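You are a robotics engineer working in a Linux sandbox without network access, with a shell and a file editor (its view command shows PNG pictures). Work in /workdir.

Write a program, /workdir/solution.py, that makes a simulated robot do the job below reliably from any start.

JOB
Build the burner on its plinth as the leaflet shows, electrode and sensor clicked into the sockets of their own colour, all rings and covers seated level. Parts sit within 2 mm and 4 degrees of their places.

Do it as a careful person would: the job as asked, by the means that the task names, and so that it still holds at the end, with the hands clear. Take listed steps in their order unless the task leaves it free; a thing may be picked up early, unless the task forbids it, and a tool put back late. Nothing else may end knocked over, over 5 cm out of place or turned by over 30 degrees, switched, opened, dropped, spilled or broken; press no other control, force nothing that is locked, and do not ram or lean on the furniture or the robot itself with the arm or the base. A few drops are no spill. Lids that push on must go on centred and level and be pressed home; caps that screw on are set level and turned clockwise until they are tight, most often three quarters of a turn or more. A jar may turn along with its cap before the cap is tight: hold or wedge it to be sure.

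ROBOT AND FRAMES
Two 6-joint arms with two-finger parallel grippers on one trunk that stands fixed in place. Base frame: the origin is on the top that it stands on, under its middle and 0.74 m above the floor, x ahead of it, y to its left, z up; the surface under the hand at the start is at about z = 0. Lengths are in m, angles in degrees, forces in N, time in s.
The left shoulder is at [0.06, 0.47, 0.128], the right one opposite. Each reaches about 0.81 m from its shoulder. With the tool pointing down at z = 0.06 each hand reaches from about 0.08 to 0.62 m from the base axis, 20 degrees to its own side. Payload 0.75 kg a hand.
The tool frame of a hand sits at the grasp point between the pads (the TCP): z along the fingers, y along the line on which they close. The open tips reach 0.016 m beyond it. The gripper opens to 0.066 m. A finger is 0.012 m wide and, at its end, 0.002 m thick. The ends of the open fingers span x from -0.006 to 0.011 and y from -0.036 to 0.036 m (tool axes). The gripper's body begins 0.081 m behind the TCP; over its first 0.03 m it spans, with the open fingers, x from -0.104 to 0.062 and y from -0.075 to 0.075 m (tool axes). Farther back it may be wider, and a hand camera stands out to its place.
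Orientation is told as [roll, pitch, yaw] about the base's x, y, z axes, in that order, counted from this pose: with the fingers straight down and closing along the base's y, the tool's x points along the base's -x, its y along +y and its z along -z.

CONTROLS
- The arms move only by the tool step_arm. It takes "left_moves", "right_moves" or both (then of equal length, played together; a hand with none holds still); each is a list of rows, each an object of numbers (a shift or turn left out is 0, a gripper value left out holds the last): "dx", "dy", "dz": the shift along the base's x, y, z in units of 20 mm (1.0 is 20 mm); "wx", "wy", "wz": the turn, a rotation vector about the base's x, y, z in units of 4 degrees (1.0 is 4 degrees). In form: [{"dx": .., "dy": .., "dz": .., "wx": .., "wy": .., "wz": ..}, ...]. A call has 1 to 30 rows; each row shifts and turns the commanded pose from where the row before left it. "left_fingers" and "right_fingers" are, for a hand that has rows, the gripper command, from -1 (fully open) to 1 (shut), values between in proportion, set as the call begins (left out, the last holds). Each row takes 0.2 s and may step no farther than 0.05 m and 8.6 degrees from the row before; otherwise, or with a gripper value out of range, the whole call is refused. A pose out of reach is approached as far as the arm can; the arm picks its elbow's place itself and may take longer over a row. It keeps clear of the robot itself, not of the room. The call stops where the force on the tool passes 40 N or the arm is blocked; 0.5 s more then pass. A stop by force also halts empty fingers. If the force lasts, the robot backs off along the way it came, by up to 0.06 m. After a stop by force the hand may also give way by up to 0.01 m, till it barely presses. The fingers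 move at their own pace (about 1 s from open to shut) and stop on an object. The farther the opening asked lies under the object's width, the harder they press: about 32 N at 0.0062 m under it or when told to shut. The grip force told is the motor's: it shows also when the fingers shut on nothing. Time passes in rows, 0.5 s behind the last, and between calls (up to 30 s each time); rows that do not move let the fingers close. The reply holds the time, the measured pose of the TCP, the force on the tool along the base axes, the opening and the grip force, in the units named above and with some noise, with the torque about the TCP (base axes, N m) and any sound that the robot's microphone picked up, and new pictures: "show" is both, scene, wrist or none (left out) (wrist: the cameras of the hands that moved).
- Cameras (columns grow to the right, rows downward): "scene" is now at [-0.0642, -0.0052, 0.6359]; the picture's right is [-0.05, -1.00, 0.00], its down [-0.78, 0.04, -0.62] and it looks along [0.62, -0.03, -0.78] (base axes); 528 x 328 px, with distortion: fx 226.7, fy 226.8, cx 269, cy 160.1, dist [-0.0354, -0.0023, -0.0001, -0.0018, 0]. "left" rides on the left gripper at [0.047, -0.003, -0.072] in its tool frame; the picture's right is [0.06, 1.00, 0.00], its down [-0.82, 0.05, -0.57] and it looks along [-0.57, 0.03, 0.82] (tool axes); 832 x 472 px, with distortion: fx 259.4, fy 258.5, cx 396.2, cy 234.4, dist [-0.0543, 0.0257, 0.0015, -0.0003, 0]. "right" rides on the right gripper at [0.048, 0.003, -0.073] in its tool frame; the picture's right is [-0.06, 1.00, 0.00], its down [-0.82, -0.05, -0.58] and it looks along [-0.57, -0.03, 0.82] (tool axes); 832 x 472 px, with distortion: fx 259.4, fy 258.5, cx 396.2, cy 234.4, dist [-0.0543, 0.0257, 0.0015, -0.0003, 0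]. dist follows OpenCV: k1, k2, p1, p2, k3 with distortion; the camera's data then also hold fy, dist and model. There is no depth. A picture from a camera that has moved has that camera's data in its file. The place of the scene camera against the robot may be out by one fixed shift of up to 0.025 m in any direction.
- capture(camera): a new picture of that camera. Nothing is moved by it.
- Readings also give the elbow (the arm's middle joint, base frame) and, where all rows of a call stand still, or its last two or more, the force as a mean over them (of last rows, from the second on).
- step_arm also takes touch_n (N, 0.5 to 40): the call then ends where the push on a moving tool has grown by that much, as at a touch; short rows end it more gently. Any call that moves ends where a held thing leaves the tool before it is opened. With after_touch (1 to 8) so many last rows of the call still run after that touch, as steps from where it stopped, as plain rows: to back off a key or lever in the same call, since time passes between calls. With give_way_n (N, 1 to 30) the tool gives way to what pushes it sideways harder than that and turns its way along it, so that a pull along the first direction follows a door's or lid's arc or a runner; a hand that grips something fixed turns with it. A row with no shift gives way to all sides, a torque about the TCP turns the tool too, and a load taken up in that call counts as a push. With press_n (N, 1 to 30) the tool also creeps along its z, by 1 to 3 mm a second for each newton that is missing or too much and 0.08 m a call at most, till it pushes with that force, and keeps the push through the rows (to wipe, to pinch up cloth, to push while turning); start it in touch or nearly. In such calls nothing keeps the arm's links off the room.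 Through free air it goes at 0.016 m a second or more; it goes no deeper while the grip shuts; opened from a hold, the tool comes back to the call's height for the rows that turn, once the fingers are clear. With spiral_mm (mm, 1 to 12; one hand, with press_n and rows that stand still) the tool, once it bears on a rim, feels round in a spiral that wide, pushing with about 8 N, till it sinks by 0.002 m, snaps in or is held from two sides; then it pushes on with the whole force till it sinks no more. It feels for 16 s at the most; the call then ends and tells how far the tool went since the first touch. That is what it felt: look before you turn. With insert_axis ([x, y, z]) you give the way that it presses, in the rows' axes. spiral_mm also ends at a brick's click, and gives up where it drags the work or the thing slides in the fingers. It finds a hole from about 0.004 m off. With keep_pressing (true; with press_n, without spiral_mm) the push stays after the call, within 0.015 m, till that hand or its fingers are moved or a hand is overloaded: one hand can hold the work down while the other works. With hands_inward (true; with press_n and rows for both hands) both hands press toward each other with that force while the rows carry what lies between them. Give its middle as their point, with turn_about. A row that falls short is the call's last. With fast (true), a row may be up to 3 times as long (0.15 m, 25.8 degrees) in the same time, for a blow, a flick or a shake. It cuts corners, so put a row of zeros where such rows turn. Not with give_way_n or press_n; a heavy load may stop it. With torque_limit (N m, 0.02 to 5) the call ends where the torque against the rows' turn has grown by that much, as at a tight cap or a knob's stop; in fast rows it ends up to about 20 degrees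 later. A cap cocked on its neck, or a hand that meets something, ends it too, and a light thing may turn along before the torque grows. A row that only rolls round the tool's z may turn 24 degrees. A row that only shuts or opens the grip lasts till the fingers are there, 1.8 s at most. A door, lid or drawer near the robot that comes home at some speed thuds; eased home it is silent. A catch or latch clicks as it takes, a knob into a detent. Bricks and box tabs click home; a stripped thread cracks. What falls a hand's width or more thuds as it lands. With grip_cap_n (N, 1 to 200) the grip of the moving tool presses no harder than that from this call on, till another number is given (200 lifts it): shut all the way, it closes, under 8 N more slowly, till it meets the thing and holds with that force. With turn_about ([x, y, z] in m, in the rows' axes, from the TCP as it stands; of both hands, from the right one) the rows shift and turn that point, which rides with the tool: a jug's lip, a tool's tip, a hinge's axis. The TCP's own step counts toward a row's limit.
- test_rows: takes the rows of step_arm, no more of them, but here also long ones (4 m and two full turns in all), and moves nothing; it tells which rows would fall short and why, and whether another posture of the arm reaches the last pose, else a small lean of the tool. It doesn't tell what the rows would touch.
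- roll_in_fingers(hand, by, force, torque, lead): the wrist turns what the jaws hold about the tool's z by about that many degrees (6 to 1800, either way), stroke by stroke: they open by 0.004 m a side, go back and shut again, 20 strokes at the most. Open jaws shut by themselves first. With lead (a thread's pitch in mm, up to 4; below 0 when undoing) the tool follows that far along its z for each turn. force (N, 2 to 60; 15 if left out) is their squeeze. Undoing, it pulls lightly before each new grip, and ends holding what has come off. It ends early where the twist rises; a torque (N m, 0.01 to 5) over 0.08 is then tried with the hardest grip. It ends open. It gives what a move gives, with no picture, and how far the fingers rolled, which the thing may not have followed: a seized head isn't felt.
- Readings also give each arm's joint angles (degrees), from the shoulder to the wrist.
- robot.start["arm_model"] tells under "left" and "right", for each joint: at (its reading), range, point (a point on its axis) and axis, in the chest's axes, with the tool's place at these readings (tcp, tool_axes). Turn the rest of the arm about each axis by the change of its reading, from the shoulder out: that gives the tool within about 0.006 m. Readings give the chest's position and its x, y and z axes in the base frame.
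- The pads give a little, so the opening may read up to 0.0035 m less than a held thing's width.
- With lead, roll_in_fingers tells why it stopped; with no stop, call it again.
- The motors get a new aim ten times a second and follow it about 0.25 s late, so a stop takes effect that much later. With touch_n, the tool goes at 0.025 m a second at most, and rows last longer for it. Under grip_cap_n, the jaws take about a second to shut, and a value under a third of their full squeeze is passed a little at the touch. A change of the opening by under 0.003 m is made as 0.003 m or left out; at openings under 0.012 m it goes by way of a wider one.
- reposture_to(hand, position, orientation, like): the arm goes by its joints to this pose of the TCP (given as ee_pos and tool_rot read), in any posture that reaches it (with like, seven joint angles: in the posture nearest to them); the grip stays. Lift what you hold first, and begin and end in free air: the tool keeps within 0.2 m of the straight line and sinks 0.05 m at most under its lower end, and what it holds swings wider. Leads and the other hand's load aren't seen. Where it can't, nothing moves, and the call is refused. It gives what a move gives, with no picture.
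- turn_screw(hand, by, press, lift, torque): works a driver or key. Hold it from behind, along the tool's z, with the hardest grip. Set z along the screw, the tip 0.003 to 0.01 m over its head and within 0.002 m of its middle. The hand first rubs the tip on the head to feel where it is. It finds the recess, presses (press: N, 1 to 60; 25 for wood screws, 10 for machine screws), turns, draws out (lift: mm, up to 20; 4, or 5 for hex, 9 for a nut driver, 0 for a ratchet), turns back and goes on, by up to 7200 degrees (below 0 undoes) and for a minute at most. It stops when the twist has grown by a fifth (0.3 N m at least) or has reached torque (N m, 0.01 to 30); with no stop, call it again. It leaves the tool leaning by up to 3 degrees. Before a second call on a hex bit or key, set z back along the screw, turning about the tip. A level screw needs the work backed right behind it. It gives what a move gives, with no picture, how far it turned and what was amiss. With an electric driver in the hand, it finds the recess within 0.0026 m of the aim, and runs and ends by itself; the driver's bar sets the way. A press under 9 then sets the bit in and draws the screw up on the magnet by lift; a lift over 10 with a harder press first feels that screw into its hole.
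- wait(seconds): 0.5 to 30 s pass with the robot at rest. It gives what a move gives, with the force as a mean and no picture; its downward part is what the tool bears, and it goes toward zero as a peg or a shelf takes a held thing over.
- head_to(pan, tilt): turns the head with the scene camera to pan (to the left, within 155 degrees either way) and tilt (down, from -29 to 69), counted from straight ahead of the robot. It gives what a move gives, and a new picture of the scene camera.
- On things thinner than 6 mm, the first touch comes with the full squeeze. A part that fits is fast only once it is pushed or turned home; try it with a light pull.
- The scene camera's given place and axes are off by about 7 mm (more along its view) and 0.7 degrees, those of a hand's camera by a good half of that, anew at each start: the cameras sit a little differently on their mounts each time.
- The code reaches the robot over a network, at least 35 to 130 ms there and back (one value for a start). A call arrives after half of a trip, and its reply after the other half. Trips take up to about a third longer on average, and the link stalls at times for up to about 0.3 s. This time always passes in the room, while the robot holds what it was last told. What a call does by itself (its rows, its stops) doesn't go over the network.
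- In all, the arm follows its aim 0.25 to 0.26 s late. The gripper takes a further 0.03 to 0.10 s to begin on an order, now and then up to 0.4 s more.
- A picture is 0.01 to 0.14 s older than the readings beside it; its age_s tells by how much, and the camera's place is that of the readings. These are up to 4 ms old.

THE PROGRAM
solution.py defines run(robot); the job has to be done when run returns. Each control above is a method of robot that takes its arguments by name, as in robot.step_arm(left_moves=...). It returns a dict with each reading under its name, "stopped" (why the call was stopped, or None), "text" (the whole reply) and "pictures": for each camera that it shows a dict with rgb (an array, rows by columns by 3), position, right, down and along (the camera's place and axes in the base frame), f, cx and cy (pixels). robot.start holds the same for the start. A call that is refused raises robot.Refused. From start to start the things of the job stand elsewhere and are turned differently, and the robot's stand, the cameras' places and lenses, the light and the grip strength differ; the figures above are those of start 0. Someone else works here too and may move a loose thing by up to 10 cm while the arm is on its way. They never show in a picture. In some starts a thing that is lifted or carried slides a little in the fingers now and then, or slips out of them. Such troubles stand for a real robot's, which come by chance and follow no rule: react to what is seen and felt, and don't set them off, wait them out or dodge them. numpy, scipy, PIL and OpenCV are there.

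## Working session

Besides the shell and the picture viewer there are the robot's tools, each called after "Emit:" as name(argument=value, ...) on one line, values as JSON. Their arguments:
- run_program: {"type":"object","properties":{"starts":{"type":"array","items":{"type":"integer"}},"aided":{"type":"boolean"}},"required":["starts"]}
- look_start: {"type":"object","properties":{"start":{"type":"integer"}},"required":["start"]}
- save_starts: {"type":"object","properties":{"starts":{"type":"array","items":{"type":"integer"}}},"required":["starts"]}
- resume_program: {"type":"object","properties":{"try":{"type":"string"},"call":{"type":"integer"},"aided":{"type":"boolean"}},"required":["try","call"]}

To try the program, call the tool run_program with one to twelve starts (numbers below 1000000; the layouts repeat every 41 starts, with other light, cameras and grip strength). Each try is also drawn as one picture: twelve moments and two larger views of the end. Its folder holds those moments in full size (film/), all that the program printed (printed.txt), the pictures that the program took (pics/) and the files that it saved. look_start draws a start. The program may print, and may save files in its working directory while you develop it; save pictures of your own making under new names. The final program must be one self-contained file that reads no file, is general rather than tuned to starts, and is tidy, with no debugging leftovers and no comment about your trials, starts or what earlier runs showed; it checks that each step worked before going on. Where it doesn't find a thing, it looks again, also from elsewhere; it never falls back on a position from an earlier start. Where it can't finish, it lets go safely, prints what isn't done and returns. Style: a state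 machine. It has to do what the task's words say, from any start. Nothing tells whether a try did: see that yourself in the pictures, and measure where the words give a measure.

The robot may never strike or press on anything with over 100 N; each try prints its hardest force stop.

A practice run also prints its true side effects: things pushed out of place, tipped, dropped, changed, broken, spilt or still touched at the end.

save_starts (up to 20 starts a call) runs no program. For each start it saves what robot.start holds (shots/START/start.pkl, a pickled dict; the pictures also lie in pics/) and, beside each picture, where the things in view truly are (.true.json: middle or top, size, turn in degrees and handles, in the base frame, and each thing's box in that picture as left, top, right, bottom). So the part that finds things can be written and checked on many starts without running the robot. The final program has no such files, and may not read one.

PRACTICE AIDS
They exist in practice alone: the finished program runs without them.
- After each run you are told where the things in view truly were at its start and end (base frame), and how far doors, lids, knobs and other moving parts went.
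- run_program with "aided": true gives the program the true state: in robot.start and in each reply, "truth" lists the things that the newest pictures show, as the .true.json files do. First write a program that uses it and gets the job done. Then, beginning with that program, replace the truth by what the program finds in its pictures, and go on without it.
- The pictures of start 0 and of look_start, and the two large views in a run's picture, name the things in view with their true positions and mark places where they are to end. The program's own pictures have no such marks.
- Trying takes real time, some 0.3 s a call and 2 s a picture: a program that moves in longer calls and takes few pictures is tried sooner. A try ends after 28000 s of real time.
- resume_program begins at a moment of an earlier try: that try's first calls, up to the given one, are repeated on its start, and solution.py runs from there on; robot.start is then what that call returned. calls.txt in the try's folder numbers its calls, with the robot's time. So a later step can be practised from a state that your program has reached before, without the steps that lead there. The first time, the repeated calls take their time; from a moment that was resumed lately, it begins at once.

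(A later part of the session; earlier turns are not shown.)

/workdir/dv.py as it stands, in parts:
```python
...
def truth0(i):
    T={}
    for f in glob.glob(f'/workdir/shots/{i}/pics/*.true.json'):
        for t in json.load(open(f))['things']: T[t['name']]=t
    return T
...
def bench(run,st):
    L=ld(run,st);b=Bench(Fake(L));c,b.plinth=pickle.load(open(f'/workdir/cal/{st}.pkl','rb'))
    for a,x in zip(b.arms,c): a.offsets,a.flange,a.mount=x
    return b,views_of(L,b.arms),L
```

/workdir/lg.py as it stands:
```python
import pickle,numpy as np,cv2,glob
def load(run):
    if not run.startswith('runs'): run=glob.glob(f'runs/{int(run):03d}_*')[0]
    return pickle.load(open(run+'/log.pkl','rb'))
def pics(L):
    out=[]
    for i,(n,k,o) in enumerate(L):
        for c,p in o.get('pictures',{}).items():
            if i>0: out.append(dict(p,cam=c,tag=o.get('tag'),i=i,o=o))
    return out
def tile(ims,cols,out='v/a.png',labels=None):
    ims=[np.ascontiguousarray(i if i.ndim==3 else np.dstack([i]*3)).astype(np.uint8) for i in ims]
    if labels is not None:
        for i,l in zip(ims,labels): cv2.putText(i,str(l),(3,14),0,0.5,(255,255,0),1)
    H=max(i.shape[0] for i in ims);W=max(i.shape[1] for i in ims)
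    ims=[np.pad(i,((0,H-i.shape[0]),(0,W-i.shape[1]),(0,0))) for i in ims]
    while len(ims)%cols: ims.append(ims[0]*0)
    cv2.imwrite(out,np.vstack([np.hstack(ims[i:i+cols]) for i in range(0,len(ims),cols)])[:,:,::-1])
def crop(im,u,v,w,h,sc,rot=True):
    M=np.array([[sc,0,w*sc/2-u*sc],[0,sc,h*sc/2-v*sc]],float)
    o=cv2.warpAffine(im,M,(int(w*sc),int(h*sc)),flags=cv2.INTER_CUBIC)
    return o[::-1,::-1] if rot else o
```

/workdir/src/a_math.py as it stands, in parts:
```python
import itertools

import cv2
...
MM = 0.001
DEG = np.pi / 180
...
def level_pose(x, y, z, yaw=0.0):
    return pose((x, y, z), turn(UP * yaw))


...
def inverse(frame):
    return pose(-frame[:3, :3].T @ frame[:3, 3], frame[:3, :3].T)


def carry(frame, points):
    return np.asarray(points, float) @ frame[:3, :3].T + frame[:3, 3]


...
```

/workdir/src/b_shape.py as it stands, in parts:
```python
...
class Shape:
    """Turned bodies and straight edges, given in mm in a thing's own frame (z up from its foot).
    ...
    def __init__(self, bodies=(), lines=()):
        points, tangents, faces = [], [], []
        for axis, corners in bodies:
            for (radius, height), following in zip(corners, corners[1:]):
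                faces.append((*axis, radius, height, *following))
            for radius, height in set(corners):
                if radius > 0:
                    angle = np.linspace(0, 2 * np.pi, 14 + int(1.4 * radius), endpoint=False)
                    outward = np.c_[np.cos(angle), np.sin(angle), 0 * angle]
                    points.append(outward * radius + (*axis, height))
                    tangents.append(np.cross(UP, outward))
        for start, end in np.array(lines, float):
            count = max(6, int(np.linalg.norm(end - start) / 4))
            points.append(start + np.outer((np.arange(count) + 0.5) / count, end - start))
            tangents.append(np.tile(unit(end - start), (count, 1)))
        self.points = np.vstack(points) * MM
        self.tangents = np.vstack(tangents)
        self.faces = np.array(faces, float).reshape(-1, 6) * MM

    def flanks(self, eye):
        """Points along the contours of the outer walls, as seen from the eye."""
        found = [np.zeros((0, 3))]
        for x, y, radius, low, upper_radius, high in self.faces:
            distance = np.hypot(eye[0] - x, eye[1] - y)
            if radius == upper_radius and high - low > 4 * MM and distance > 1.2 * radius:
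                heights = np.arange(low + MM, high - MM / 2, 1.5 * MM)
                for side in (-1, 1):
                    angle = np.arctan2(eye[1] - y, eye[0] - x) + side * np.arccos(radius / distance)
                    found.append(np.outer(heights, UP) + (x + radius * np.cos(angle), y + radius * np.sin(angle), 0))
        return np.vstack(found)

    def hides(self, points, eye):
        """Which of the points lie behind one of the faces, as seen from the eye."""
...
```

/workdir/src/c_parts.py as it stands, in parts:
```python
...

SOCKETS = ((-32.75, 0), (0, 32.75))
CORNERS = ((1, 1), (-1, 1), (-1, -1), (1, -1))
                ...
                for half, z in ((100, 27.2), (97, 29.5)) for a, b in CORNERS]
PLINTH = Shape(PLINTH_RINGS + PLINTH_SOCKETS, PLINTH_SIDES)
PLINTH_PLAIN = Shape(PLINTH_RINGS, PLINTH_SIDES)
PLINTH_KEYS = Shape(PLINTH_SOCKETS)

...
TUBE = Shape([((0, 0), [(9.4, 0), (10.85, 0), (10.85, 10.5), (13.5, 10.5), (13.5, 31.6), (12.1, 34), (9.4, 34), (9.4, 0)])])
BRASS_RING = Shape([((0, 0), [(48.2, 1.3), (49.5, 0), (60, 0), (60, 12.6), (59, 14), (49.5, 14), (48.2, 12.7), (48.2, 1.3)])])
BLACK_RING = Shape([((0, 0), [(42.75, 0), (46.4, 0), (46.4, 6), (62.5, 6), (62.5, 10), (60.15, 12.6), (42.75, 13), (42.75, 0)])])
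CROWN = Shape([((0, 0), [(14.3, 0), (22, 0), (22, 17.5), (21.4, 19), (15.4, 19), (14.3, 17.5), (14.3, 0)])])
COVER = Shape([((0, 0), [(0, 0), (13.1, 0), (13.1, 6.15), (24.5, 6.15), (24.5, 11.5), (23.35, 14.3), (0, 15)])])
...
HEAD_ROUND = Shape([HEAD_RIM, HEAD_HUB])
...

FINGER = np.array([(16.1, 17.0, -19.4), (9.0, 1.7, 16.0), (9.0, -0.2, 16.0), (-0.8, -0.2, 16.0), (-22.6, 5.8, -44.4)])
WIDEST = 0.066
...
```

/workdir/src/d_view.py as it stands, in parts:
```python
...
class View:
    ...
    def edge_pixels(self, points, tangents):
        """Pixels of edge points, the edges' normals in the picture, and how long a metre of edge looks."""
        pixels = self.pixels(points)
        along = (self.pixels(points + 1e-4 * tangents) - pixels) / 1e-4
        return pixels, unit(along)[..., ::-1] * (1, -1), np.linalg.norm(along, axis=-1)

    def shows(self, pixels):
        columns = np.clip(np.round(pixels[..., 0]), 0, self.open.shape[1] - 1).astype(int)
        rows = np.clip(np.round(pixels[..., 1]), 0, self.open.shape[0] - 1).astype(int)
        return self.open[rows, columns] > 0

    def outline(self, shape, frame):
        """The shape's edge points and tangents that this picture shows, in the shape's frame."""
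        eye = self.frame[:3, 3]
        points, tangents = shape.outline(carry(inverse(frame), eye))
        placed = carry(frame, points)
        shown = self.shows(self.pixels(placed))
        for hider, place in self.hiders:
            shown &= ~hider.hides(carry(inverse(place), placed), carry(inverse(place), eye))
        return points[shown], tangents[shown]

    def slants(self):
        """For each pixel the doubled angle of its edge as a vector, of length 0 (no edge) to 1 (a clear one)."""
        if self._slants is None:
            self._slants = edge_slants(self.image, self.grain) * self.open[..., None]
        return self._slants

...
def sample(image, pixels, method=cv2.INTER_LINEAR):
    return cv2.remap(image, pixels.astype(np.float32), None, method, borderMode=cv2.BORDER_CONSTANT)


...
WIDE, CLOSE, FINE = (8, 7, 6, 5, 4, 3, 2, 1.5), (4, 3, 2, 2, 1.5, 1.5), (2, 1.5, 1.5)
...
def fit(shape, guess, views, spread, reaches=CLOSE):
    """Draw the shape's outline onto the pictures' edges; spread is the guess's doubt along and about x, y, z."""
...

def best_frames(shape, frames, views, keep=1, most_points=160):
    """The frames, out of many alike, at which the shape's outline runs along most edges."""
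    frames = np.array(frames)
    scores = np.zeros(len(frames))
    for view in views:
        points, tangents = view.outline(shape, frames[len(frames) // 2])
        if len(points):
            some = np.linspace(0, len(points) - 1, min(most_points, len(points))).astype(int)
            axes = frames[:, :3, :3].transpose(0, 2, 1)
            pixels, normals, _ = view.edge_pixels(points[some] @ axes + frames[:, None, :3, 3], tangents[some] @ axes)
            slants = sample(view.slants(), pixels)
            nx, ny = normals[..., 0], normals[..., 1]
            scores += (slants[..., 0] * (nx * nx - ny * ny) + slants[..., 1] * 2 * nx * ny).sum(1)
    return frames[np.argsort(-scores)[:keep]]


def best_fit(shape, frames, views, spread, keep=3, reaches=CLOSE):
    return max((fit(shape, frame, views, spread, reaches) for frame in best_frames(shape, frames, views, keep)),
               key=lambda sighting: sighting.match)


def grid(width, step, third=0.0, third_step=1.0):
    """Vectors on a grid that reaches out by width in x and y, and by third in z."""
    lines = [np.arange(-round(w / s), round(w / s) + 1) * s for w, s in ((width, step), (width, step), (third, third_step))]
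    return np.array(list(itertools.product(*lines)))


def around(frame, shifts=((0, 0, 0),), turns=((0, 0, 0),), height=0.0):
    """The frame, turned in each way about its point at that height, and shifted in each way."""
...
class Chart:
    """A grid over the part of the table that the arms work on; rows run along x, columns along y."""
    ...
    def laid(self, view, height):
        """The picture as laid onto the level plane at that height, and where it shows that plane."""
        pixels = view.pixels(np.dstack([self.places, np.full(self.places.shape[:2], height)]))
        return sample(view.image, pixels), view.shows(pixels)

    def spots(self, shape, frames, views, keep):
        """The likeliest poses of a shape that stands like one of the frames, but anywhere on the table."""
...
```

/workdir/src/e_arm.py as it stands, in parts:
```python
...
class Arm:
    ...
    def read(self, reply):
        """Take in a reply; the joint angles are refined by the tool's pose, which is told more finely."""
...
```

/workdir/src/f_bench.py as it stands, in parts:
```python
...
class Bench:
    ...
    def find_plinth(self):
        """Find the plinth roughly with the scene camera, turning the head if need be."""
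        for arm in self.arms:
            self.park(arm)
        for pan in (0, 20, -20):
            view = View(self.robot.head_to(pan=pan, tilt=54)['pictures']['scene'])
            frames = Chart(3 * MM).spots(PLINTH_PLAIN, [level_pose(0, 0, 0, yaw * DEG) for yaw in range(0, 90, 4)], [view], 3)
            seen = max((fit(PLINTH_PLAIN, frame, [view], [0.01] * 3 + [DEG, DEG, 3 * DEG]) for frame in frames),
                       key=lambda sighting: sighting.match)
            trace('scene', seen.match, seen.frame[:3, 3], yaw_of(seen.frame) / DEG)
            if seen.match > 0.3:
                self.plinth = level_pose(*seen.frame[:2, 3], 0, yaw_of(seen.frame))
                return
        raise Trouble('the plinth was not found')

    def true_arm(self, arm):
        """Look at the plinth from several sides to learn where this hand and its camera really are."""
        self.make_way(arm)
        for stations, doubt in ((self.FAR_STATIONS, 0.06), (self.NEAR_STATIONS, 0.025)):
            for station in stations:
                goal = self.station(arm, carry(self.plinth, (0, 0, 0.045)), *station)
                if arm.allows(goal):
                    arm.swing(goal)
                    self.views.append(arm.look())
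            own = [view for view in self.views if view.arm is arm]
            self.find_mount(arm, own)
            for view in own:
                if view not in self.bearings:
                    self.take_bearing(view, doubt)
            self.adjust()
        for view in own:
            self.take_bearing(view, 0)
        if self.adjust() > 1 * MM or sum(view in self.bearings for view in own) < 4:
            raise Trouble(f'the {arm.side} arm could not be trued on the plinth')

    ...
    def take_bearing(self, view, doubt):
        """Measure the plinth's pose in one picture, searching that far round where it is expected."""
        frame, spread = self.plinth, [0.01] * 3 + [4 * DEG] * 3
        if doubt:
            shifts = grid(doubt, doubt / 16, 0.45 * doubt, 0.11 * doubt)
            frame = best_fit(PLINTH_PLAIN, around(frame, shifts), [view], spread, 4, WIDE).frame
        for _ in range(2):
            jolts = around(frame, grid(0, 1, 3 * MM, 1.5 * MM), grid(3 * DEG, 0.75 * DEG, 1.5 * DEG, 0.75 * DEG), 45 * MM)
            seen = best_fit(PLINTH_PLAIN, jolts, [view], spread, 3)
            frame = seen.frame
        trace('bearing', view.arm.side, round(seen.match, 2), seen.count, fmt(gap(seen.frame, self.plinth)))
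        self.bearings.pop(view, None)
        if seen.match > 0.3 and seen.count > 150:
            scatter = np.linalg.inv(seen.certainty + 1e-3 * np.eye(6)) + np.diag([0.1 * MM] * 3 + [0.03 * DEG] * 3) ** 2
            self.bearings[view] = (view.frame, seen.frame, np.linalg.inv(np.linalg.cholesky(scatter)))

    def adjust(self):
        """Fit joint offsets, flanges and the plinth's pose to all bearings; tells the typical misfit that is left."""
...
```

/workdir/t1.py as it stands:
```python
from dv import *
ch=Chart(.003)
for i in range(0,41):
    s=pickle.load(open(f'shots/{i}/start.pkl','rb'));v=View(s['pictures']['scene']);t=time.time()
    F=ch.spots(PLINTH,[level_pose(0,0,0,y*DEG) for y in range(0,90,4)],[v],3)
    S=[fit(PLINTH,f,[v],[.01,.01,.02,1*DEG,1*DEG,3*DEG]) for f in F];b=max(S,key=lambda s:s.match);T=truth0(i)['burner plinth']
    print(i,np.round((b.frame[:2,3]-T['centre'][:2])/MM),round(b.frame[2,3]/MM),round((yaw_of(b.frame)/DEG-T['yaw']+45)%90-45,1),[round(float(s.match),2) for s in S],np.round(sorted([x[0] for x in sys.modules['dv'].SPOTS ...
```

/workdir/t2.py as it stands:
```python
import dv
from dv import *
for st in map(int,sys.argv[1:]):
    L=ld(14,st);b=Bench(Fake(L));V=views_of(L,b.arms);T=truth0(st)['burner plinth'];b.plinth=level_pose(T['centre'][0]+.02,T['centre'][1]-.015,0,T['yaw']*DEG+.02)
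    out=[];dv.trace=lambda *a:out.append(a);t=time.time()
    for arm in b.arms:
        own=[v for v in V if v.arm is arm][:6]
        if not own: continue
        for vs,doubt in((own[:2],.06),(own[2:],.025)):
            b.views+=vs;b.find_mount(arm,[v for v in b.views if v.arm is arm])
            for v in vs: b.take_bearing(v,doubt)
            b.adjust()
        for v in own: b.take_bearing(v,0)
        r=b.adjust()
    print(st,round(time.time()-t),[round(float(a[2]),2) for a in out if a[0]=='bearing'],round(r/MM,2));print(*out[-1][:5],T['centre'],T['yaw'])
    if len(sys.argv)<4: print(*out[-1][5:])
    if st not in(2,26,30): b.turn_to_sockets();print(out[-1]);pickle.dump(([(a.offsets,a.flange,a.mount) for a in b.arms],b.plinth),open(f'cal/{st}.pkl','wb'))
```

View /workdir/v/a.png

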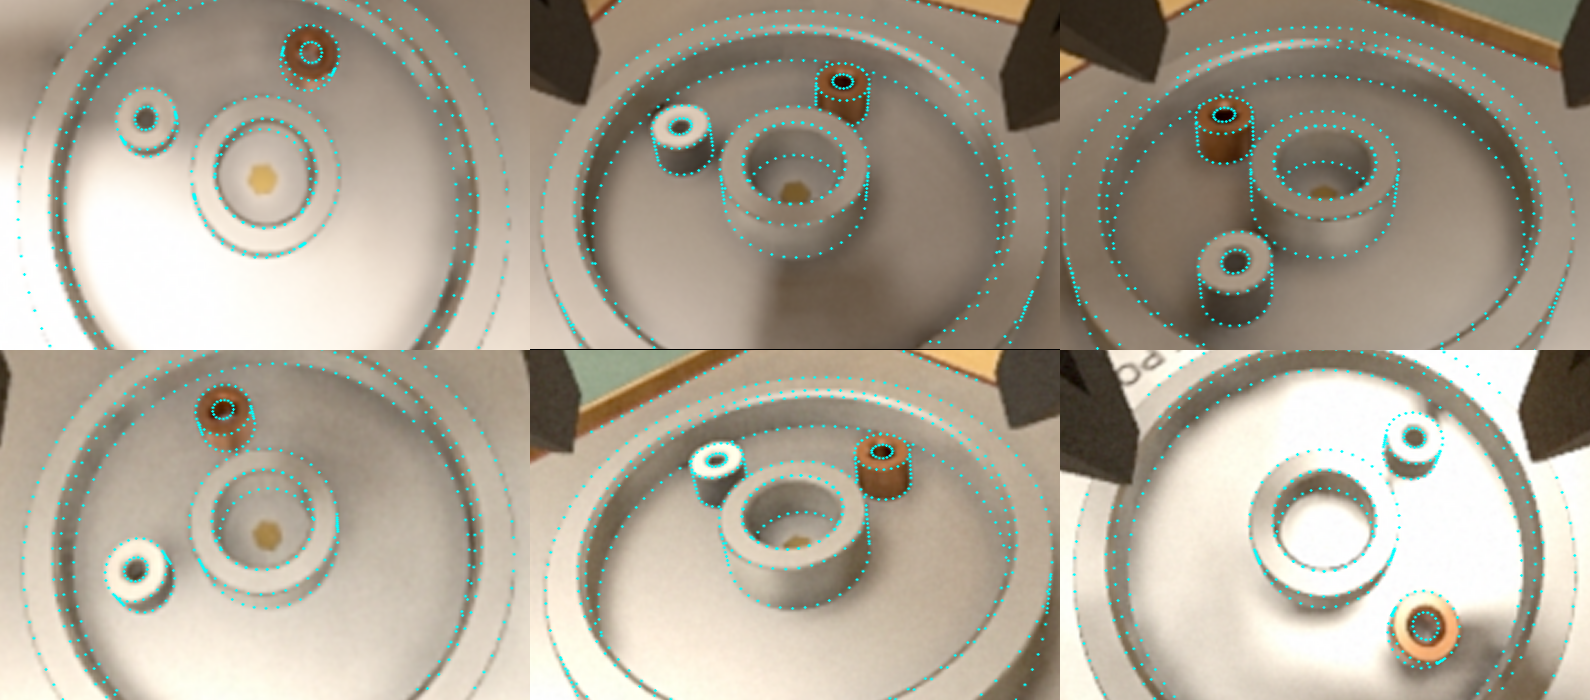

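```bash
cd /workdir && python3 - <<'E'
p='/workdir/src/c_parts.py';s=open(p).read()
a=s.index('SOCKETS = ');b=s.index('PLINTH = Shape')
s=s[:a]+'''SOCKETS = ((-32.55, 0), (0, 32.55))
CORNERS = ((1, 1), (-1, 1), (-1, -1), (1, -1))

PLINTH_RINGS = [((0, 0), [(58.8, 31), (58.8, 45), (51.5, 45), (50.1, 43.45), (50.1, 32)]),
                ((0, 0), [(17.8, 32), (17.8, 45), (12.35, 45), (11.2, 43.6), (11.2, 32)])]
PLINTH_SOCKETS = [(socket, [(7.45, 32), (7.45, 42.45), (2.75, 42.45), (0, 42.3)]) for socket in SOCKETS]
PLINTH_SIDES = [((92 * a, 92 * b, 30.8), (92 * -b, 92 * a, 30.8)) for a, b in CORNERS]
'''+s[b:]
s=s.replace("PLINTH_KEYS = ","PLINTH_AFAR = Shape(PLINTH_RINGS, PLINTH_SIDES + [((100 * a, 100 * b, 27), (100 * -b, 100 * a, 27)) for a, b in CORNERS])\nPLINTH_KEYS = ")
open(p,'w').write(s)
p='/workdir/src/f_bench.py';s=open(p).read()
s=s.replace('''        for _ in range(2):
            jolts = around(frame, grid(0, 1, 3 * MM, 1.5 * MM), grid(3 * DEG, 0.75 * DEG, 1.5 * DEG, 0.75 * DEG), 45 * MM)
            seen = best_fit(PLINTH_PLAIN, jolts, [view], spread, 3)
            frame = seen.frame
''','''        jolts = around(frame, grid(0, 1, 3 * MM, 1.5 * MM), grid(3 * DEG, 0.75 * DEG, 1.5 * DEG, 0.75 * DEG), 45 * MM)
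        seen = best_fit(PLINTH_PLAIN, jolts, [view], spread, 3)
''')
open(p,'w').write(s)
E
export OMP_NUM_THREADS=1; (python3 t2.py 0 2 > o1.txt; python3 t2.py 6 14 16 >> o1.txt) & python3 t2.py 17 18 20 23 34 > o2.txt; wait; cat o1.txt o2.txt | sed 's/np.float64//g' | grep -v quarter; python3 t1.py | awk '{print $1,$2,$3,$4,$5,$6,$7,$8,$9,$10,$11}' | head -41 | column -c 200
```

```text
0 13 [0.64, 0.63, 0.61, 0.55, 0.66, 0.61, 0.64, 0.63, 0.61, 0.55, 0.66, 0.61, 0.67, 0.64, 0.63, 0.65, 0.65, 0.59, 0.67, 0.64, 0.63, 0.65, 0.65, 0.59] 0.43
adjust [ 0.34 -0.03] 89.55 [-0.78  1.01 -0.75 -1.92  3.83 -1.65] [-0.6  0.1 -2.3][ 0.17 -0.09  0.02] [-0.58 -0.32 -0.2   4.08 -0.93 -0.38] [-0.3 -0.4 -0.7][-0.37 -0.11 -0.01] [0.336, -0.032, 0.023] 89.0

      [0.2 0.  0.4][ 0.07  0.11 -0.06] 
      [-0.  -0.1  0.8][ 0.04 -0.11  0.02] 
      [-0.1  0.4 -0.1][-0.13 -0.02 -0.03] 
      [-0.1  0.1 -1. ][-0.1  -0.02 -0.1 ] 
      [-0.   1.5  0. ][ 0.19 -0.13  0.07] 
      [ 0.2 -0.2  0. ][ 0.22 -0.1   0.11] 
      [-0.  -0.4  0.4][-0.01  0.45  0.08] 
      [-0.1 -0.   0.3][-0.02  0.51  0.06] 
      [-0.1  0.1 -0.6][0.01 0.68 0.06] 
      [-0.   0.1 -0. ][0.17 0.09 0.09] 
      [-0.  -0.  -0.3][0.23 0.1  0.07] 
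      [-0.2  0.   0.2][0.07 0.31 0.13]
2 6 [0.66, 0.67, 0.65, 0.62, 0.67, 0.67, 0.66, 0.67, 0.65, 0.62, 0.67, 0.67] 0.18
adjust [ 0.37 -0.03] -89.81 [-0.01 -0.02  0.2   0.63  0.11 -2.91] [-0.1  0.2 -0.4][ 0.23 -0.06  0.03] [0. 0. 0. 0. 0. 0.] [0. 0. 0.][0. 0. 0.] [0.372, -0.025, 0.023] -89.0

      [-0.4  0.1  0.2][-0.01  0.15 -0.17] 
      [ 0.1 -0.   0.4][-0.    0.11  0.05] 
      [ 0.   0.1 -0.1][ 0.09 -0.08  0.04] 
      [ 0. -0. -0.][-0.07 -0.1   0.02] 
      [ 0.1  0.  -0.2][ 0.01 -0.07 -0.01] 
      [ 0.  -0.1 -0. ][ 0.01  0.07 -0.11]
6 13 [0.64, 0.61, 0.54, 0.56, 0.67, 0.64, 0.64, 0.61, 0.54, 0.56, 0.67, 0.64, 0.58, 0.56, 0.56, 0.57, 0.57, 0.51, 0.58, 0.55, 0.56, 0.58, 0.57, 0.51] 0.22
adjust [ 0.32 -0.06] -92.41 [-1.72 -0.06 -0.58  4.05 -2.35  0.1 ] [-0.3  1.   0.1][ 0.54 -0.02 -0.  ] [-2.65 -0.59  0.37  3.61 -1.28 -1.44] [-0.2 -0.1 -0.9][-0.21 -0.18 -0.02] [0.303, -0.061, 0.023] -91.0
14 12 [0.61, 0.63, 0.52, 0.59, 0.69, 0.65, 0.61, 0.63, 0.52, 0.59, 0.69, 0.65, 0.67, 0.65, 0.59, 0.64, 0.63, 0.59, 0.67, 0.65, 0.59, 0.64, 0.63, 0.58] 0.27
adjust [ 0.3  -0.12] -90.15 [-0.37 -0.08  0.11  1.46 -1.3  -0.53] [-0.5  0.  -1.4][ 0.13 -0.05  0.01] [ 0.74  0.2  -0.05 -2.39 -0.61  4.31] [-0.3  0.1 -1.1][-0.08 -0.09  0.03] [0.3, -0.12, 0.023] -90.0
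16 12 [0.58, 0.52, 0.53, 0.51, 0.62, 0.56, 0.58, 0.52, 0.53, 0.51, 0.62, 0.56, 0.59, 0.54, 0.56, 0.56, 0.59, 0.52, 0.59, 0.54, 0.56, 0.56, 0.59, 0.52] 0.22
adjust [ 0.3  -0.02] -89.44 [-1.12 -0.36  0.07  2.13  0.17 -1.07] [-0.1  0.4 -0.9][ 0.37 -0.19  0.01] [ 0.45  0.09 -0.03 -0.99 -1.53  3.81] [-0.2  0.2 -1.4][-0.03 -0.07  0.03] [0.3, -0.02, 0.023] -90.0
17 13 [0.65, 0.63, 0.58, 0.67, 0.66, 0.65, 0.65, 0.63, 0.58, 0.67, 0.66, 0.65, 0.68, 0.65, 0.64, 0.68, 0.65, 0.73, 0.68, 0.65, 0.64, 0.68, 0.65, 0.73] 0.3
adjust [ 0.25 -0.03] -172.62 [-0.2   0.26 -0.63  0.12 -1.72  2.95] [-0.3 -0.  -0.1][ 0.07 -0.1  -0.03] [ 1.06  0.22 -0.5  -1.92 -3.43 -0.87] [-0.6  0.3 -0.8][-0.05  0.17 -0.01] [0.239, -0.027, 0.023] -173.0
18 12 [0.58, 0.56, 0.56, 0.54, 0.61, 0.62, 0.58, 0.57, 0.56, 0.53, 0.61, 0.62, 0.67, 0.65, 0.63, 0.65, 0.66, 0.58, 0.67, 0.65, 0.63, 0.65, 0.66, 0.59] 0.22
adjust [ 0.3  -0.02] -90.28 [ 0.36  0.39 -0.68 -0.36 -0.3  -0.91] [-0.1  0.1 -1.3][ 0.19 -0.07  0.01] [-0.94 -0.01  0.26  1.35  0.3   0.52] [-0.3  0.3 -1.4][ 0.02 -0.    0.01] [0.3, -0.02, 0.023] -90.0
20 11 [0.64, 0.64, 0.61, 0.58, 0.67, 0.6, 0.64, 0.64, 0.61, 0.58, 0.67, 0.6, 0.56, 0.52, 0.56, 0.55, 0.55, 0.48, 0.57, 0.52, 0.56, 0.55, 0.55, 0.48] 0.23
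adjust [ 0.37 -0.02] 6.54 [-0.24  0.12 -0.18 -0.09  1.84 -1.51] [-0.4  0.1 -1.6][ 0.4  -0.1   0.02] [-0.52 -0.25  0.06  1.62  1.    1.03] [-0.1 -0.2 -1.5][-0.21 -0.05  0.01] [0.373, -0.021, 0.023] 7.0
23 12 [0.65, 0.69, 0.6, 0.69, 0.66, 0.6, 0.65, 0.69, 0.6, 0.69, 0.66, 0.6, 0.7, 0.69, 0.63, 0.69, 0.64, 0.59, 0.7, 0.69, 0.63, 0.69, 0.64, 0.59] 0.29
adjust [ 0.3  -0.12] -91.62 [-1.15 -0.18 -0.04  1.91  2.38 -1.37] [-0.3  0.3 -0.4][ 0.31 -0.13  0.02] [-2.14 -0.23  0.51  4.41  1.06 -1.61] [-0.2  0.4 -0.8][-0.03 -0.15 -0.02] [0.3, -0.119, 0.023] -92.0
34 12 [0.67, 0.68, 0.62, 0.59, 0.69, 0.64, 0.67, 0.68, 0.62, 0.59, 0.69, 0.64, 0.71, 0.68, 0.66, 0.7, 0.64, 0.62, 0.71, 0.68, 0.66, 0.7, 0.64, 0.62] 0.21
adjust [ 0.3  -0.02] -89.03 [-1.47 -0.2   0.2   1.9   1.94  1.11] [-0.1  0.2 -0.9][ 0.25 -0.2  -0.01] [ 0.95  0.51 -0.58 -1.17 -1.03 -1.1 ] [-0.  -0.  -1.1][-0.07 -0.13 -0.01] [0.3, -0.02, 0.023] -90.0bash: column: command not found
```

```bash
cd /workdir && cat > t4.py <<'E'
from dv import *
ch=Chart(.0015);ims=[]
for st in map(int,sys.argv[1:]):
    b,V,L=bench(14,st);S=V[6:9]+V[-3:];print(st,len(V),[v.arm.side[0] for v in V])
    best=np.full(ch.places.shape[:2],-1.);im=np.zeros(ch.places.shape[:2]+(3,))
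    for v in S:
        i,sh=ch.laid(v,.018);d=np.linalg.norm(ch.places-v.frame[:2,3],axis=2);w=sh*1/(d+.05);im[w>best]=i[w>best];best=np.maximum(best,w)
    ims.append((255*(im/255)**.8)[::-1,::-1])
tile(ims,2)
E
python3 t4.py 6 17 18 20 16 14
```

```text
6 18 ['l', 'l', 'l', 'l', 'l', 'l', 'l', 'l', 'l', 'r', 'r', 'r', 'r', 'r', 'r', 'r', 'r', 'r']
17 16 ['l', 'l', 'l', 'l', 'l', 'l', 'l', 'l', 'r', 'r', 'r', 'r', 'r', 'r', 'r', 'r']
18 18 ['l', 'l', 'l', 'l', 'l', 'l', 'l', 'l', 'l', 'r', 'r', 'r', 'r', 'r', 'r', 'r', 'r', 'r']
20 18 ['l', 'l', 'l', 'l', 'l', 'l', 'l', 'l', 'l', 'r', 'r', 'r', 'r', 'r', 'r', 'r', 'r', 'r']
16 18 ['l', 'l', 'l', 'l', 'l', 'l', 'l', 'l', 'l', 'r', 'r', 'r', 'r', 'r', 'r', 'r', 'r', 'r']
14 18 ['l', 'l', 'l', 'l', 'l', 'l', 'l', 'l', 'l', 'r', 'r', 'r', 'r', 'r', 'r', 'r', 'r', 'r']
```

View /workdir/v/a.png

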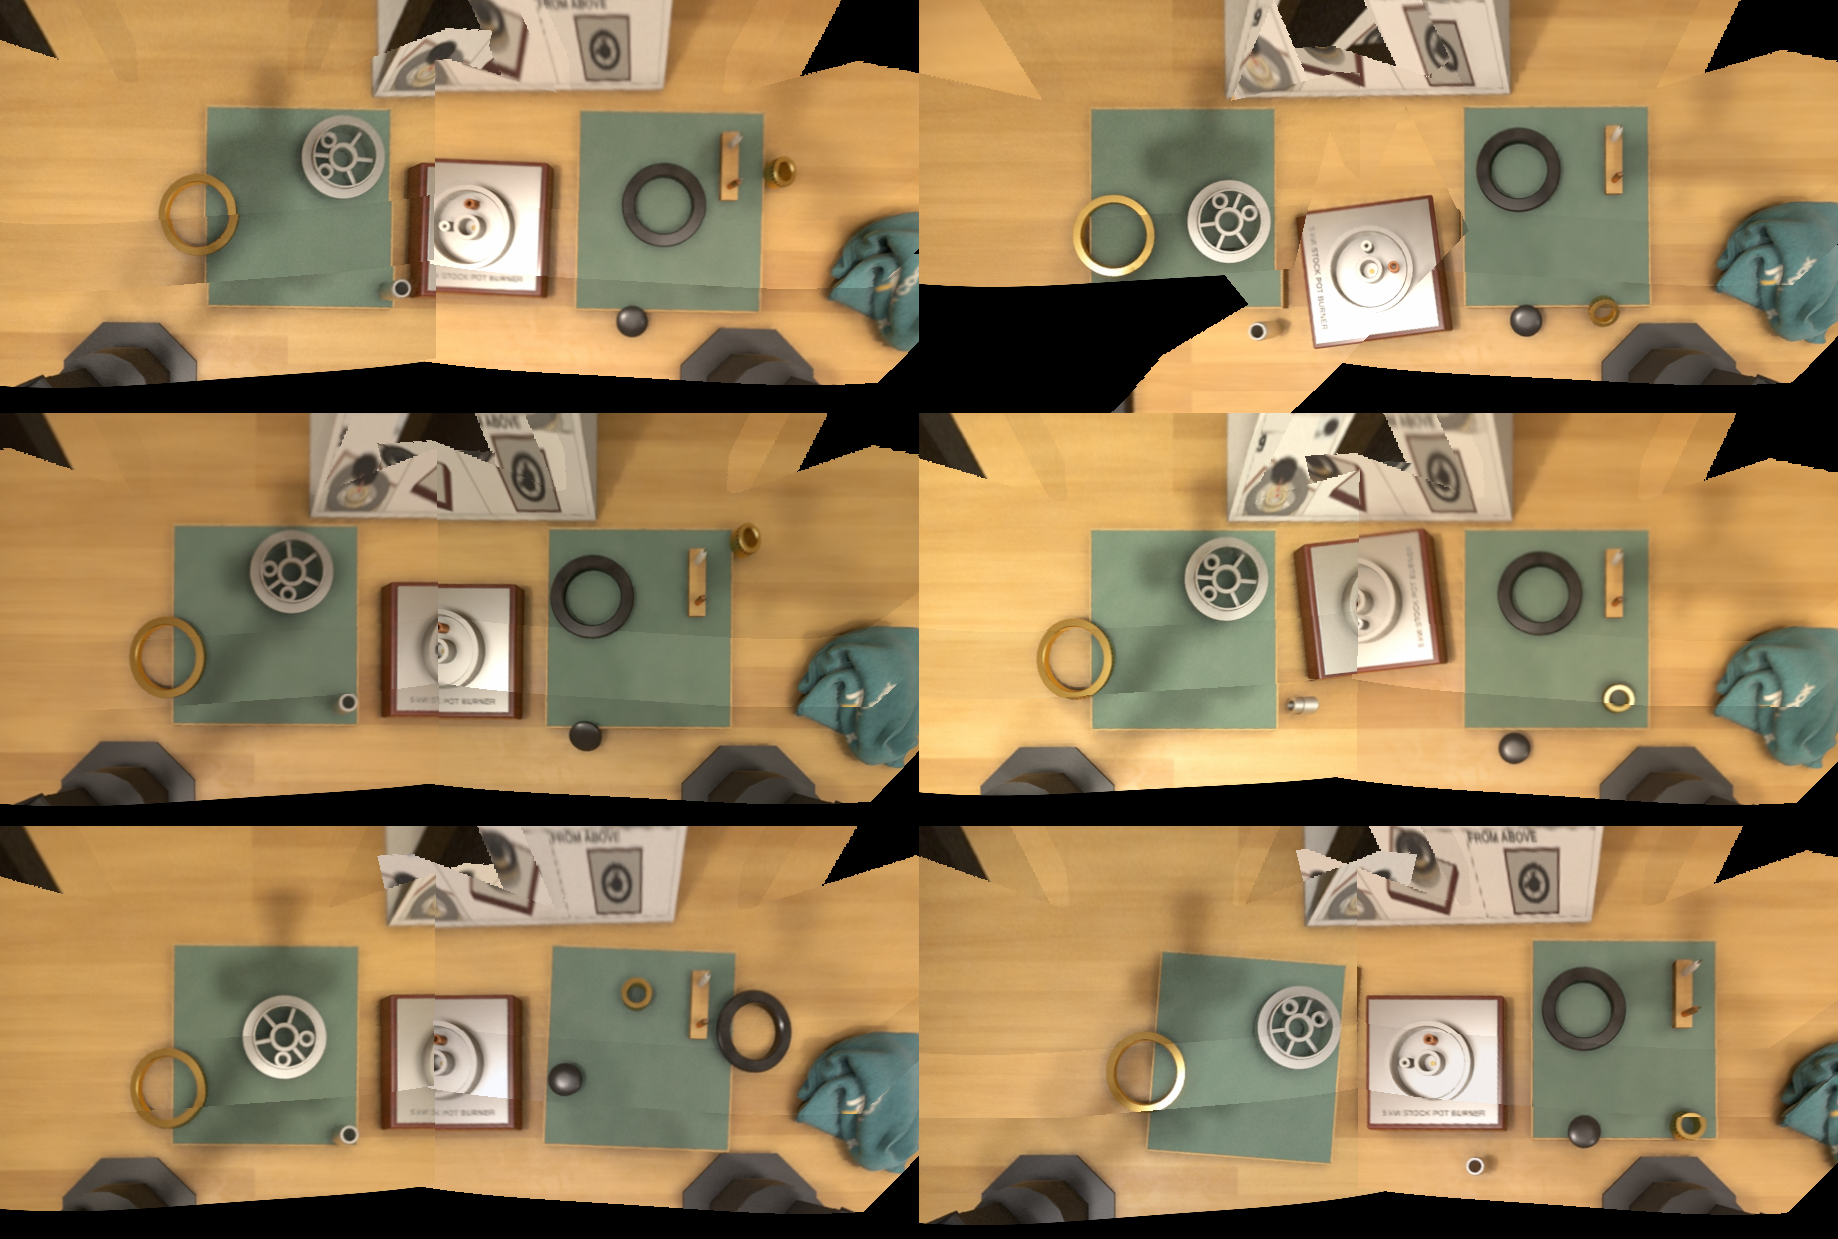

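```bash
cd /workdir && python3 - <<'E'
p='/workdir/src/b_shape.py';s=open(p).read()
s=s.replace('''        self.faces = np.array(faces, float).reshape(-1, 6) * MM
''','''        self.faces = np.array(faces, float).reshape(-1, 6) * MM
        self.height = self.points[:, 2].max()
        self.radius = np.hypot(*self.points[:, :2].T).max()

    @functools.cached_property
    def skin(self):
        """Points about a millimetre apart all over the turned faces."""
        found = []
        for x, y, r0, z0, r1, z1 in self.faces:
            for share in np.linspace(0, 1, 3 + int(np.hypot(r1 - r0, z1 - z0) / MM))[1:-1]:
                radius, height = r0 + share * (r1 - r0), z0 + share * (z1 - z0)
                angle = np.linspace(0, 2 * np.pi, 4 + int(6 * radius / MM), endpoint=False)
                found.append(np.c_[x + radius * np.cos(angle), y + radius * np.sin(angle), height + 0 * angle])
        return np.vstack(found)
''')
open(p,'w').write(s)
p='/workdir/src/a_math.py';s=open(p).read()
s=s.replace('import itertools\n','import functools\nimport itertools\n')
open(p,'w').write(s)
p='/workdir/src/c_parts.py';s=open(p).read()
s=s.replace("FINGER = np.array([(16.1, 17.0, -19.4), (9.0, 1.7, 16.0), (9.0, -0.2, 16.0), (-0.8, -0.2, 16.0), (-22.6, 5.8, -44.4)])","FINGER = np.array([(15.8, 17.6, -20.0), (8.6, 2.1, 16.0), (8.6, 0.2, 16.0), (-1.3, 0.2, 16.0), (-23.4, 6.3, -45.2)])")
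open(p,'w').write(s)
p='/workdir/src/d_view.py';s=open(p).read()
a=s.index('def best_frames');b=s.index('def grid(')
s=s[:a]+'''def edge_scores(shape, frames, views, most_points=120):
    """For each of many frames that are much alike, how well the shape's outline runs along edges there."""
    scores, count = np.zeros(len(frames)), 10
    for view in views:
        points, tangents = view.outline(shape, frames[len(frames) // 2])
        if len(points):
            some = np.linspace(0, len(points) - 1, min(most_points, len(points))).astype(int)
            axes = frames[:, :3, :3].transpose(0, 2, 1)
            pixels, normals, _ = view.edge_pixels(points[some] @ axes + frames[:, None, :3, 3], tangents[some] @ axes)
            slants = sample(view.slants(), pixels)
            nx, ny = normals[..., 0], normals[..., 1]
            scores += (slants[..., 0] * (nx * nx - ny * ny) + slants[..., 1] * 2 * nx * ny).sum(1)
            count += len(some)
    return scores / count


def best_fit(shape, frames, views, spread, keep=3, reaches=CLOSE):
    """The best of the fits that start from the likeliest frames."""
    likeliest = frames[np.argsort(-edge_scores(shape, frames, views))[:keep]]
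    return max((fit(shape, frame, views, spread, reaches) for frame in likeliest), key=lambda sighting: sighting.match)


'''+s[b:]
s=s.replace('''    def slants(self):''','''    def colours(self, shape, frame):
        """The picture's colours at points of the shape's skin that it shows."""
        points = shape.skin[np.linspace(0, len(shape.skin) - 1, 400).astype(int)]
        pixels = self.pixels(carry(frame, points[self.seen(points, shape, frame)]))
        return sample(self.image, pixels[None])[0] if len(pixels) else np.zeros((0, 3))

    def slants(self):''')
a=s.index('    def outline(self, shape, frame)');b=s.index('    def colours')
s=s[:a]+'''    def unhidden(self, points, hiders):
        """Which points in the base frame this picture shows, with these things in the way."""
        shown = self.shows(self.pixels(points))
        for hider, place in hiders:
            shown &= ~hider.hides(carry(inverse(place), points), carry(inverse(place), self.frame[:3, 3]))
        return shown

    def outline(self, shape, frame):
        """The shape's edge points and tangents that this picture shows, in the shape's frame."""
        points, tangents = shape.outline(carry(inverse(frame), self.frame[:3, 3]))
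        shown = self.unhidden(carry(frame, points), self.hiders)
        return points[shown], tangents[shown]

'''+s[b:]
s=s.replace('''        points = shape.skin[np.linspace(0, len(shape.skin) - 1, 400).astype(int)]
        pixels = self.pixels(carry(frame, points[self.seen(points, shape, frame)]))
''','''        points = carry(frame, shape.skin[np.linspace(0, len(shape.skin) - 1, 400).astype(int)])
        pixels = self.pixels(points[self.unhidden(points, self.hiders + [(shape, frame)])])
''')
open(p,'w').write(s)
p='/workdir/src/f_bench.py';s=open(p).read()
s=s.replace('''        for view in own:
            self.take_bearing(view, 0)
        if self.adjust() > 1 * MM or''','''        if misfit > 1 * MM or''').replace('''                    self.take_bearing(view, doubt)
            self.adjust()''','''                    self.take_bearing(view, doubt)
            misfit = self.adjust()''').replace("Chart(3 * MM).spots(PLINTH_PLAIN","Chart(3 * MM).spots(PLINTH_AFAR").replace("fit(PLINTH_PLAIN, frame, [view], [0.01] * 3 + [DEG","fit(PLINTH_AFAR, frame, [view], [0.01] * 3 + [DEG")
open(p,'w').write(s)
E
sed -i 's/        for v in own: b.take_bearing(v,0)//; s/own=\[v for v in V if v.arm is arm\]\[:6\]/own=[v for v in V if v.arm is arm and v.frame[2,3]<.31 and abs(v.frame[1,3])<.22]/' t2.py
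export OMP_NUM_THREADS=1; python3 t2.py 0 6 14 16 > o1.txt & python3 t2.py 17 18 20 23 34 > o2.txt; wait; cat o1.txt o2.txt | sed 's/np.float64//g' | grep adjust
cat > t5.py <<'E'
from dv import *
N={'spoked burner head':HEAD_ROUND,'brass flame ring':BRASS_RING,'black cover ring':BLACK_RING,'small brass crown':CROWN,'small black cover':COVER,'mixing tube':TUBE}
ch=Chart(.0015)
for st in map(int,sys.argv[1:]):
    b,V,L=bench(14,st);S=[v for v in V if abs(v.frame[1,3])>.22];T=truth0(st);off=b.plinth[:2,3]-T['burner plinth']['centre'][:2]
    for n,sh in N.items():
        t=time.time();F=ch.spots(sh,[level_pose(0,0,z) for z in(0,.012)],S,12);sc=sorted([x[0] for x in sys.modules['dv'].SPOTS])[::-1]
        d=[np.linalg.norm(f[:2,3]-T[n]['centre'][:2]) for f in F];k=[i for i in range(len(d)) if d[i]<.025]
        print(st,n,T[n]['tilt'],k,np.round(sc[:8],2),round(time.time()-t,1))
E
python3 t5.py 0 6 14 16 > o1.txt & python3 t5.py 17 18 20 23 34 > o2.txt; wait; cat o1.txt o2.txt
```

```text
adjust [ 0.34 -0.03] 89.56 [-0.78  1.02 -0.76 -1.92  3.84 -1.66] [-0.8  0.1 -1.1][ 0.16 -0.1   0.02] [-0.58 -0.3  -0.23  4.07 -0.92 -0.38] [-0.4 -0.4  0.3][-0.37 -0.09 -0.01] [0.336, -0.032, 0.023] 89.0
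adjust [ 0.32 -0.06] -92.39 [-1.73 -0.05 -0.58  4.05 -2.35  0.11] [-0.4  1.   1.2][ 0.53  0.01 -0.  ] [-2.65 -0.59  0.37  3.61 -1.28 -1.48] [-0.3 -0.2  0.2][-0.22 -0.18 -0.02] [0.303, -0.061, 0.023] -91.0
adjust [ 0.3  -0.12] -90.14 [-0.37 -0.07  0.1   1.46 -1.3  -0.53] [-0.6  0.1 -0.3][ 0.14 -0.03  0.01] [ 0.73  0.21 -0.06 -2.39 -0.6   4.31] [-0.4  0.1 -0.1][-0.08 -0.08  0.03] [0.3, -0.12, 0.023] -90.0
adjust [ 0.3  -0.02] -89.44 [-1.12 -0.35  0.06  2.13  0.17 -1.08] [-0.2  0.4  0.1][ 0.38 -0.2   0.01] [ 0.45  0.1  -0.05 -0.99 -1.52  3.79] [-0.3  0.1 -0.3][-0.04 -0.05  0.03] [0.3, -0.02, 0.023] -90.0
adjust [ 0.25 -0.03] -172.69 [-0.01  0.49 -0.89  0.05 -1.58  3.15] [-0.1  0.3  0.2][ 0.19 -0.22 -0.03] [ 1.23  0.06 -0.19 -2.03 -3.54 -0.57] [-0.5  0.1 -0. ][-0.17  0.06 -0.01] [0.239, -0.027, 0.023] -173.0
adjust [ 0.3  -0.02] -90.27 [ 0.36  0.4  -0.68 -0.36 -0.3  -0.89] [-0.3  0.1 -0.1][ 0.19 -0.05  0.01] [-0.94  0.    0.25  1.35  0.31  0.49] [-0.4  0.2 -0.2][0.01 0.   0.01] [0.3, -0.02, 0.023] -90.0
adjust [ 0.37 -0.02] 6.54 [-0.24  0.13 -0.17 -0.09  1.83 -1.5 ] [-0.5  0.1 -0.5][ 0.39 -0.07  0.02] [-0.52 -0.24  0.05  1.62  1.    1.02] [-0.2 -0.2 -0.3][-0.22 -0.04  0.01] [0.373, -0.021, 0.023] 7.0
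adjust [ 0.3  -0.12] -91.6 [-1.12 -0.31  0.12  1.88  2.34 -1.33] [-0.4  0.4  1.1][ 0.3  -0.14  0.02] [-2.1  -0.23  0.5   4.41  1.06 -1.59] [-0.2  0.4  0.4][-0.02 -0.15 -0.02] [0.3, -0.119, 0.023] -92.0
adjust [ 0.3  -0.02] -89.03 [-1.47 -0.2   0.2   1.9   1.94  1.11] [-0.3  0.2  0.3][ 0.26 -0.19 -0.01] [ 0.95  0.51 -0.58 -1.17 -1.03 -1.11] [-0.1 -0.1 -0. ][-0.07 -0.13 -0.01] [0.3, -0.02, 0.023] -90.0
0 spoked burner head 0 [0, 1] [0.56 0.54 0.53 0.48 0.47 0.39 0.39 0.38] 2.6
0 brass flame ring 0 [0, 1] [0.8  0.66 0.55 0.54 0.49 0.48 0.45 0.41] 1.3
0 black cover ring 0 [0, 2, 7, 8] [0.75 0.63 0.59 0.55 0.52 0.5  0.41 0.39] 1.3
0 small brass crown 0 [0, 1] [0.65 0.62 0.48 0.48 0.45 0.43 0.35 0.35] 1.9
0 small black cover 0 [0, 1] [0.72 0.69 0.56 0.54 0.38 0.38 0.37 0.36] 1.2
0 mixing tube 0 [0, 3] [0.55 0.48 0.48 0.44 0.43 0.42 0.41 0.4 ] 1.5
6 spoked burner head 0 [0, 1] [0.5  0.47 0.42 0.41 0.41 0.38 0.37 0.33] 2.2
6 brass flame ring 10 [0, 1] [0.57 0.56 0.53 0.52 0.45 0.44 0.43 0.41] 1.2
6 black cover ring 0 [0, 1] [0.73 0.62 0.57 0.55 0.5  0.43 0.38 0.37] 1.2
6 small brass crown 18 [5, 6] [0.52 0.5  0.5  0.41 0.35 0.34 0.34 0.31] 1.6
6 small black cover 13 [0, 1] [0.68 0.67 0.64 0.57 0.5  0.48 0.38 0.37] 1.0
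6 mixing tube 0 [2, 5, 8] [0.45 0.44 0.43 0.42 0.39 0.39 0.38 0.35] 1.3
14 spoked burner head 0 [0, 1] [0.64 0.5  0.45 0.44 0.43 0.36 0.36 0.36] 2.1
14 brass flame ring 10 [0, 2] [0.63 0.61 0.59 0.54 0.48 0.47 0.46 0.43] 1.1
14 black cover ring 0 [0, 1, 7] [0.74 0.61 0.57 0.55 0.53 0.45 0.44 0.37] 1.1
14 small brass crown 0 [0, 1] [0.62 0.6  0.52 0.49 0.43 0.38 0.37 0.34] 1.5
14 small black cover 0 [0, 2] [0.67 0.67 0.66 0.64 0.55 0.54 0.39 0.39] 1.0
14 mixing tube 0 [0, 1, 10] [0.48 0.47 0.44 0.44 0.43 0.41 0.38 0.37] 1.2
16 spoked burner head 0 [0, 1] [0.63 0.51 0.41 0.4  0.39 0.39 0.38 0.38] 2.0
16 brass flame ring 12 [1, 3] [0.66 0.55 0.54 0.52 0.5  0.49 0.47 0.36] 1.1
16 black cover ring 9 [2, 4] [0.61 0.59 0.57 0.55 0.54 0.46 0.42 0.3 ] 1.0
16 small brass crown 0 [0, 1] [0.72 0.66 0.54 0.52 0.5  0.49 0.46 0.45] 1.4
16 small black cover 0 [4, 5] [0.75 0.74 0.66 0.64 0.64 0.62 0.52 0.46] 1.0
16 mixing tube 0 [6] [0.55 0.46 0.46 0.45 0.44 0.44 0.42 0.41] 1.2
17 spoked burner head 0 [0, 2] [0.59 0.53 0.51 0.47 0.43 0.39 0.39 0.38] 2.5
17 brass flame ring 0 [0, 2] [0.78 0.65 0.65 0.55 0.51 0.51 0.47 0.42] 1.3
17 black cover ring 0 [0, 1] [0.74 0.61 0.6  0.56 0.54 0.47 0.4  0.32] 1.3
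17 small brass crown 30 [2, 3] [0.57 0.56 0.52 0.51 0.47 0.45 0.4  0.36] 1.9
17 small black cover 11 [0, 1] [0.69 0.68 0.63 0.6  0.42 0.42 0.41 0.4 ] 1.3
17 mixing tube 0 [2, 3] [0.55 0.54 0.51 0.48 0.45 0.41 0.41 0.4 ] 1.6
18 spoked burner head 0 [0, 1] [0.62 0.57 0.49 0.49 0.4  0.38 0.35 0.35] 2.1
18 brass flame ring 11 [1, 2] [0.65 0.61 0.6  0.57 0.54 0.46 0.45 0.43] 1.1
18 black cover ring 0 [0, 2] [0.72 0.63 0.62 0.61 0.58 0.48 0.45 0.32] 1.1
18 small brass crown 20 [8, 10] [0.46 0.45 0.35 0.35 0.34 0.34 0.34 0.34] 1.6
18 small black cover 30 [0, 1] [0.65 0.65 0.48 0.47 0.46 0.44 0.38 0.37] 1.0
18 mixing tube 0 [0, 4] [0.56 0.48 0.44 0.41 0.39 0.38 0.37 0.36] 1.3
20 spoked burner head 0 [0, 1] [0.63 0.56 0.48 0.48 0.45 0.44 0.41 0.41] 2.1
20 brass flame ring 9 [1, 2] [0.64 0.58 0.58 0.54 0.51 0.5  0.48 0.44] 1.1
20 black cover ring 0 [0, 1] [0.77 0.64 0.64 0.6  0.57 0.49 0.43 0.35] 1.1
20 small brass crown 0 [0, 1] [0.75 0.71 0.57 0.56 0.49 0.49 0.35 0.35] 1.5
20 small black cover 0 [2, 3] [0.76 0.74 0.7  0.7  0.44 0.41 0.41 0.4 ] 1.0
20 mixing tube 90 [] [0.56 0.56 0.55 0.49 0.46 0.44 0.41 0.39] 1.2
23 spoked burner head 0 [0, 1] [0.61 0.55 0.54 0.5  0.38 0.33 0.32 0.32] 2.0
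23 brass flame ring 0 [0, 2] [0.8  0.67 0.67 0.53 0.5  0.41 0.4  0.36] 1.0
23 black cover ring 0 [0, 3, 7, 8, 9] [0.68 0.61 0.61 0.56 0.55 0.47 0.41 0.34] 1.0
23 small brass crown 0 [0, 1] [0.64 0.63 0.55 0.52 0.42 0.41 0.38 0.37] 1.4
23 small black cover 0 [0, 4] [0.73 0.69 0.67 0.67 0.66 0.63 0.38 0.38] 1.0
23 mixing tube 0 [0, 2] [0.56 0.5  0.41 0.41 0.41 0.4  0.4  0.39] 1.2
34 spoked burner head 0 [0, 1] [0.63 0.55 0.47 0.46 0.37 0.36 0.35 0.33] 1.9
34 brass flame ring 11 [0, 2] [0.65 0.64 0.61 0.55 0.5  0.4  0.39 0.38] 1.0
34 black cover ring 0 [0, 4, 9] [0.69 0.65 0.63 0.58 0.56 0.44 0.43 0.38] 0.9
34 small brass crown 0 [4, 5] [0.56 0.54 0.47 0.46 0.46 0.41 0.38 0.36] 1.4
34 small black cover 0 [0, 1] [0.7  0.7  0.56 0.55 0.54 0.53 0.39 0.39] 0.9
34 mixing tube 0 [0, 4, 6] [0.63 0.48 0.47 0.44 0.41 0.4  0.39 0.39] 1.1
```

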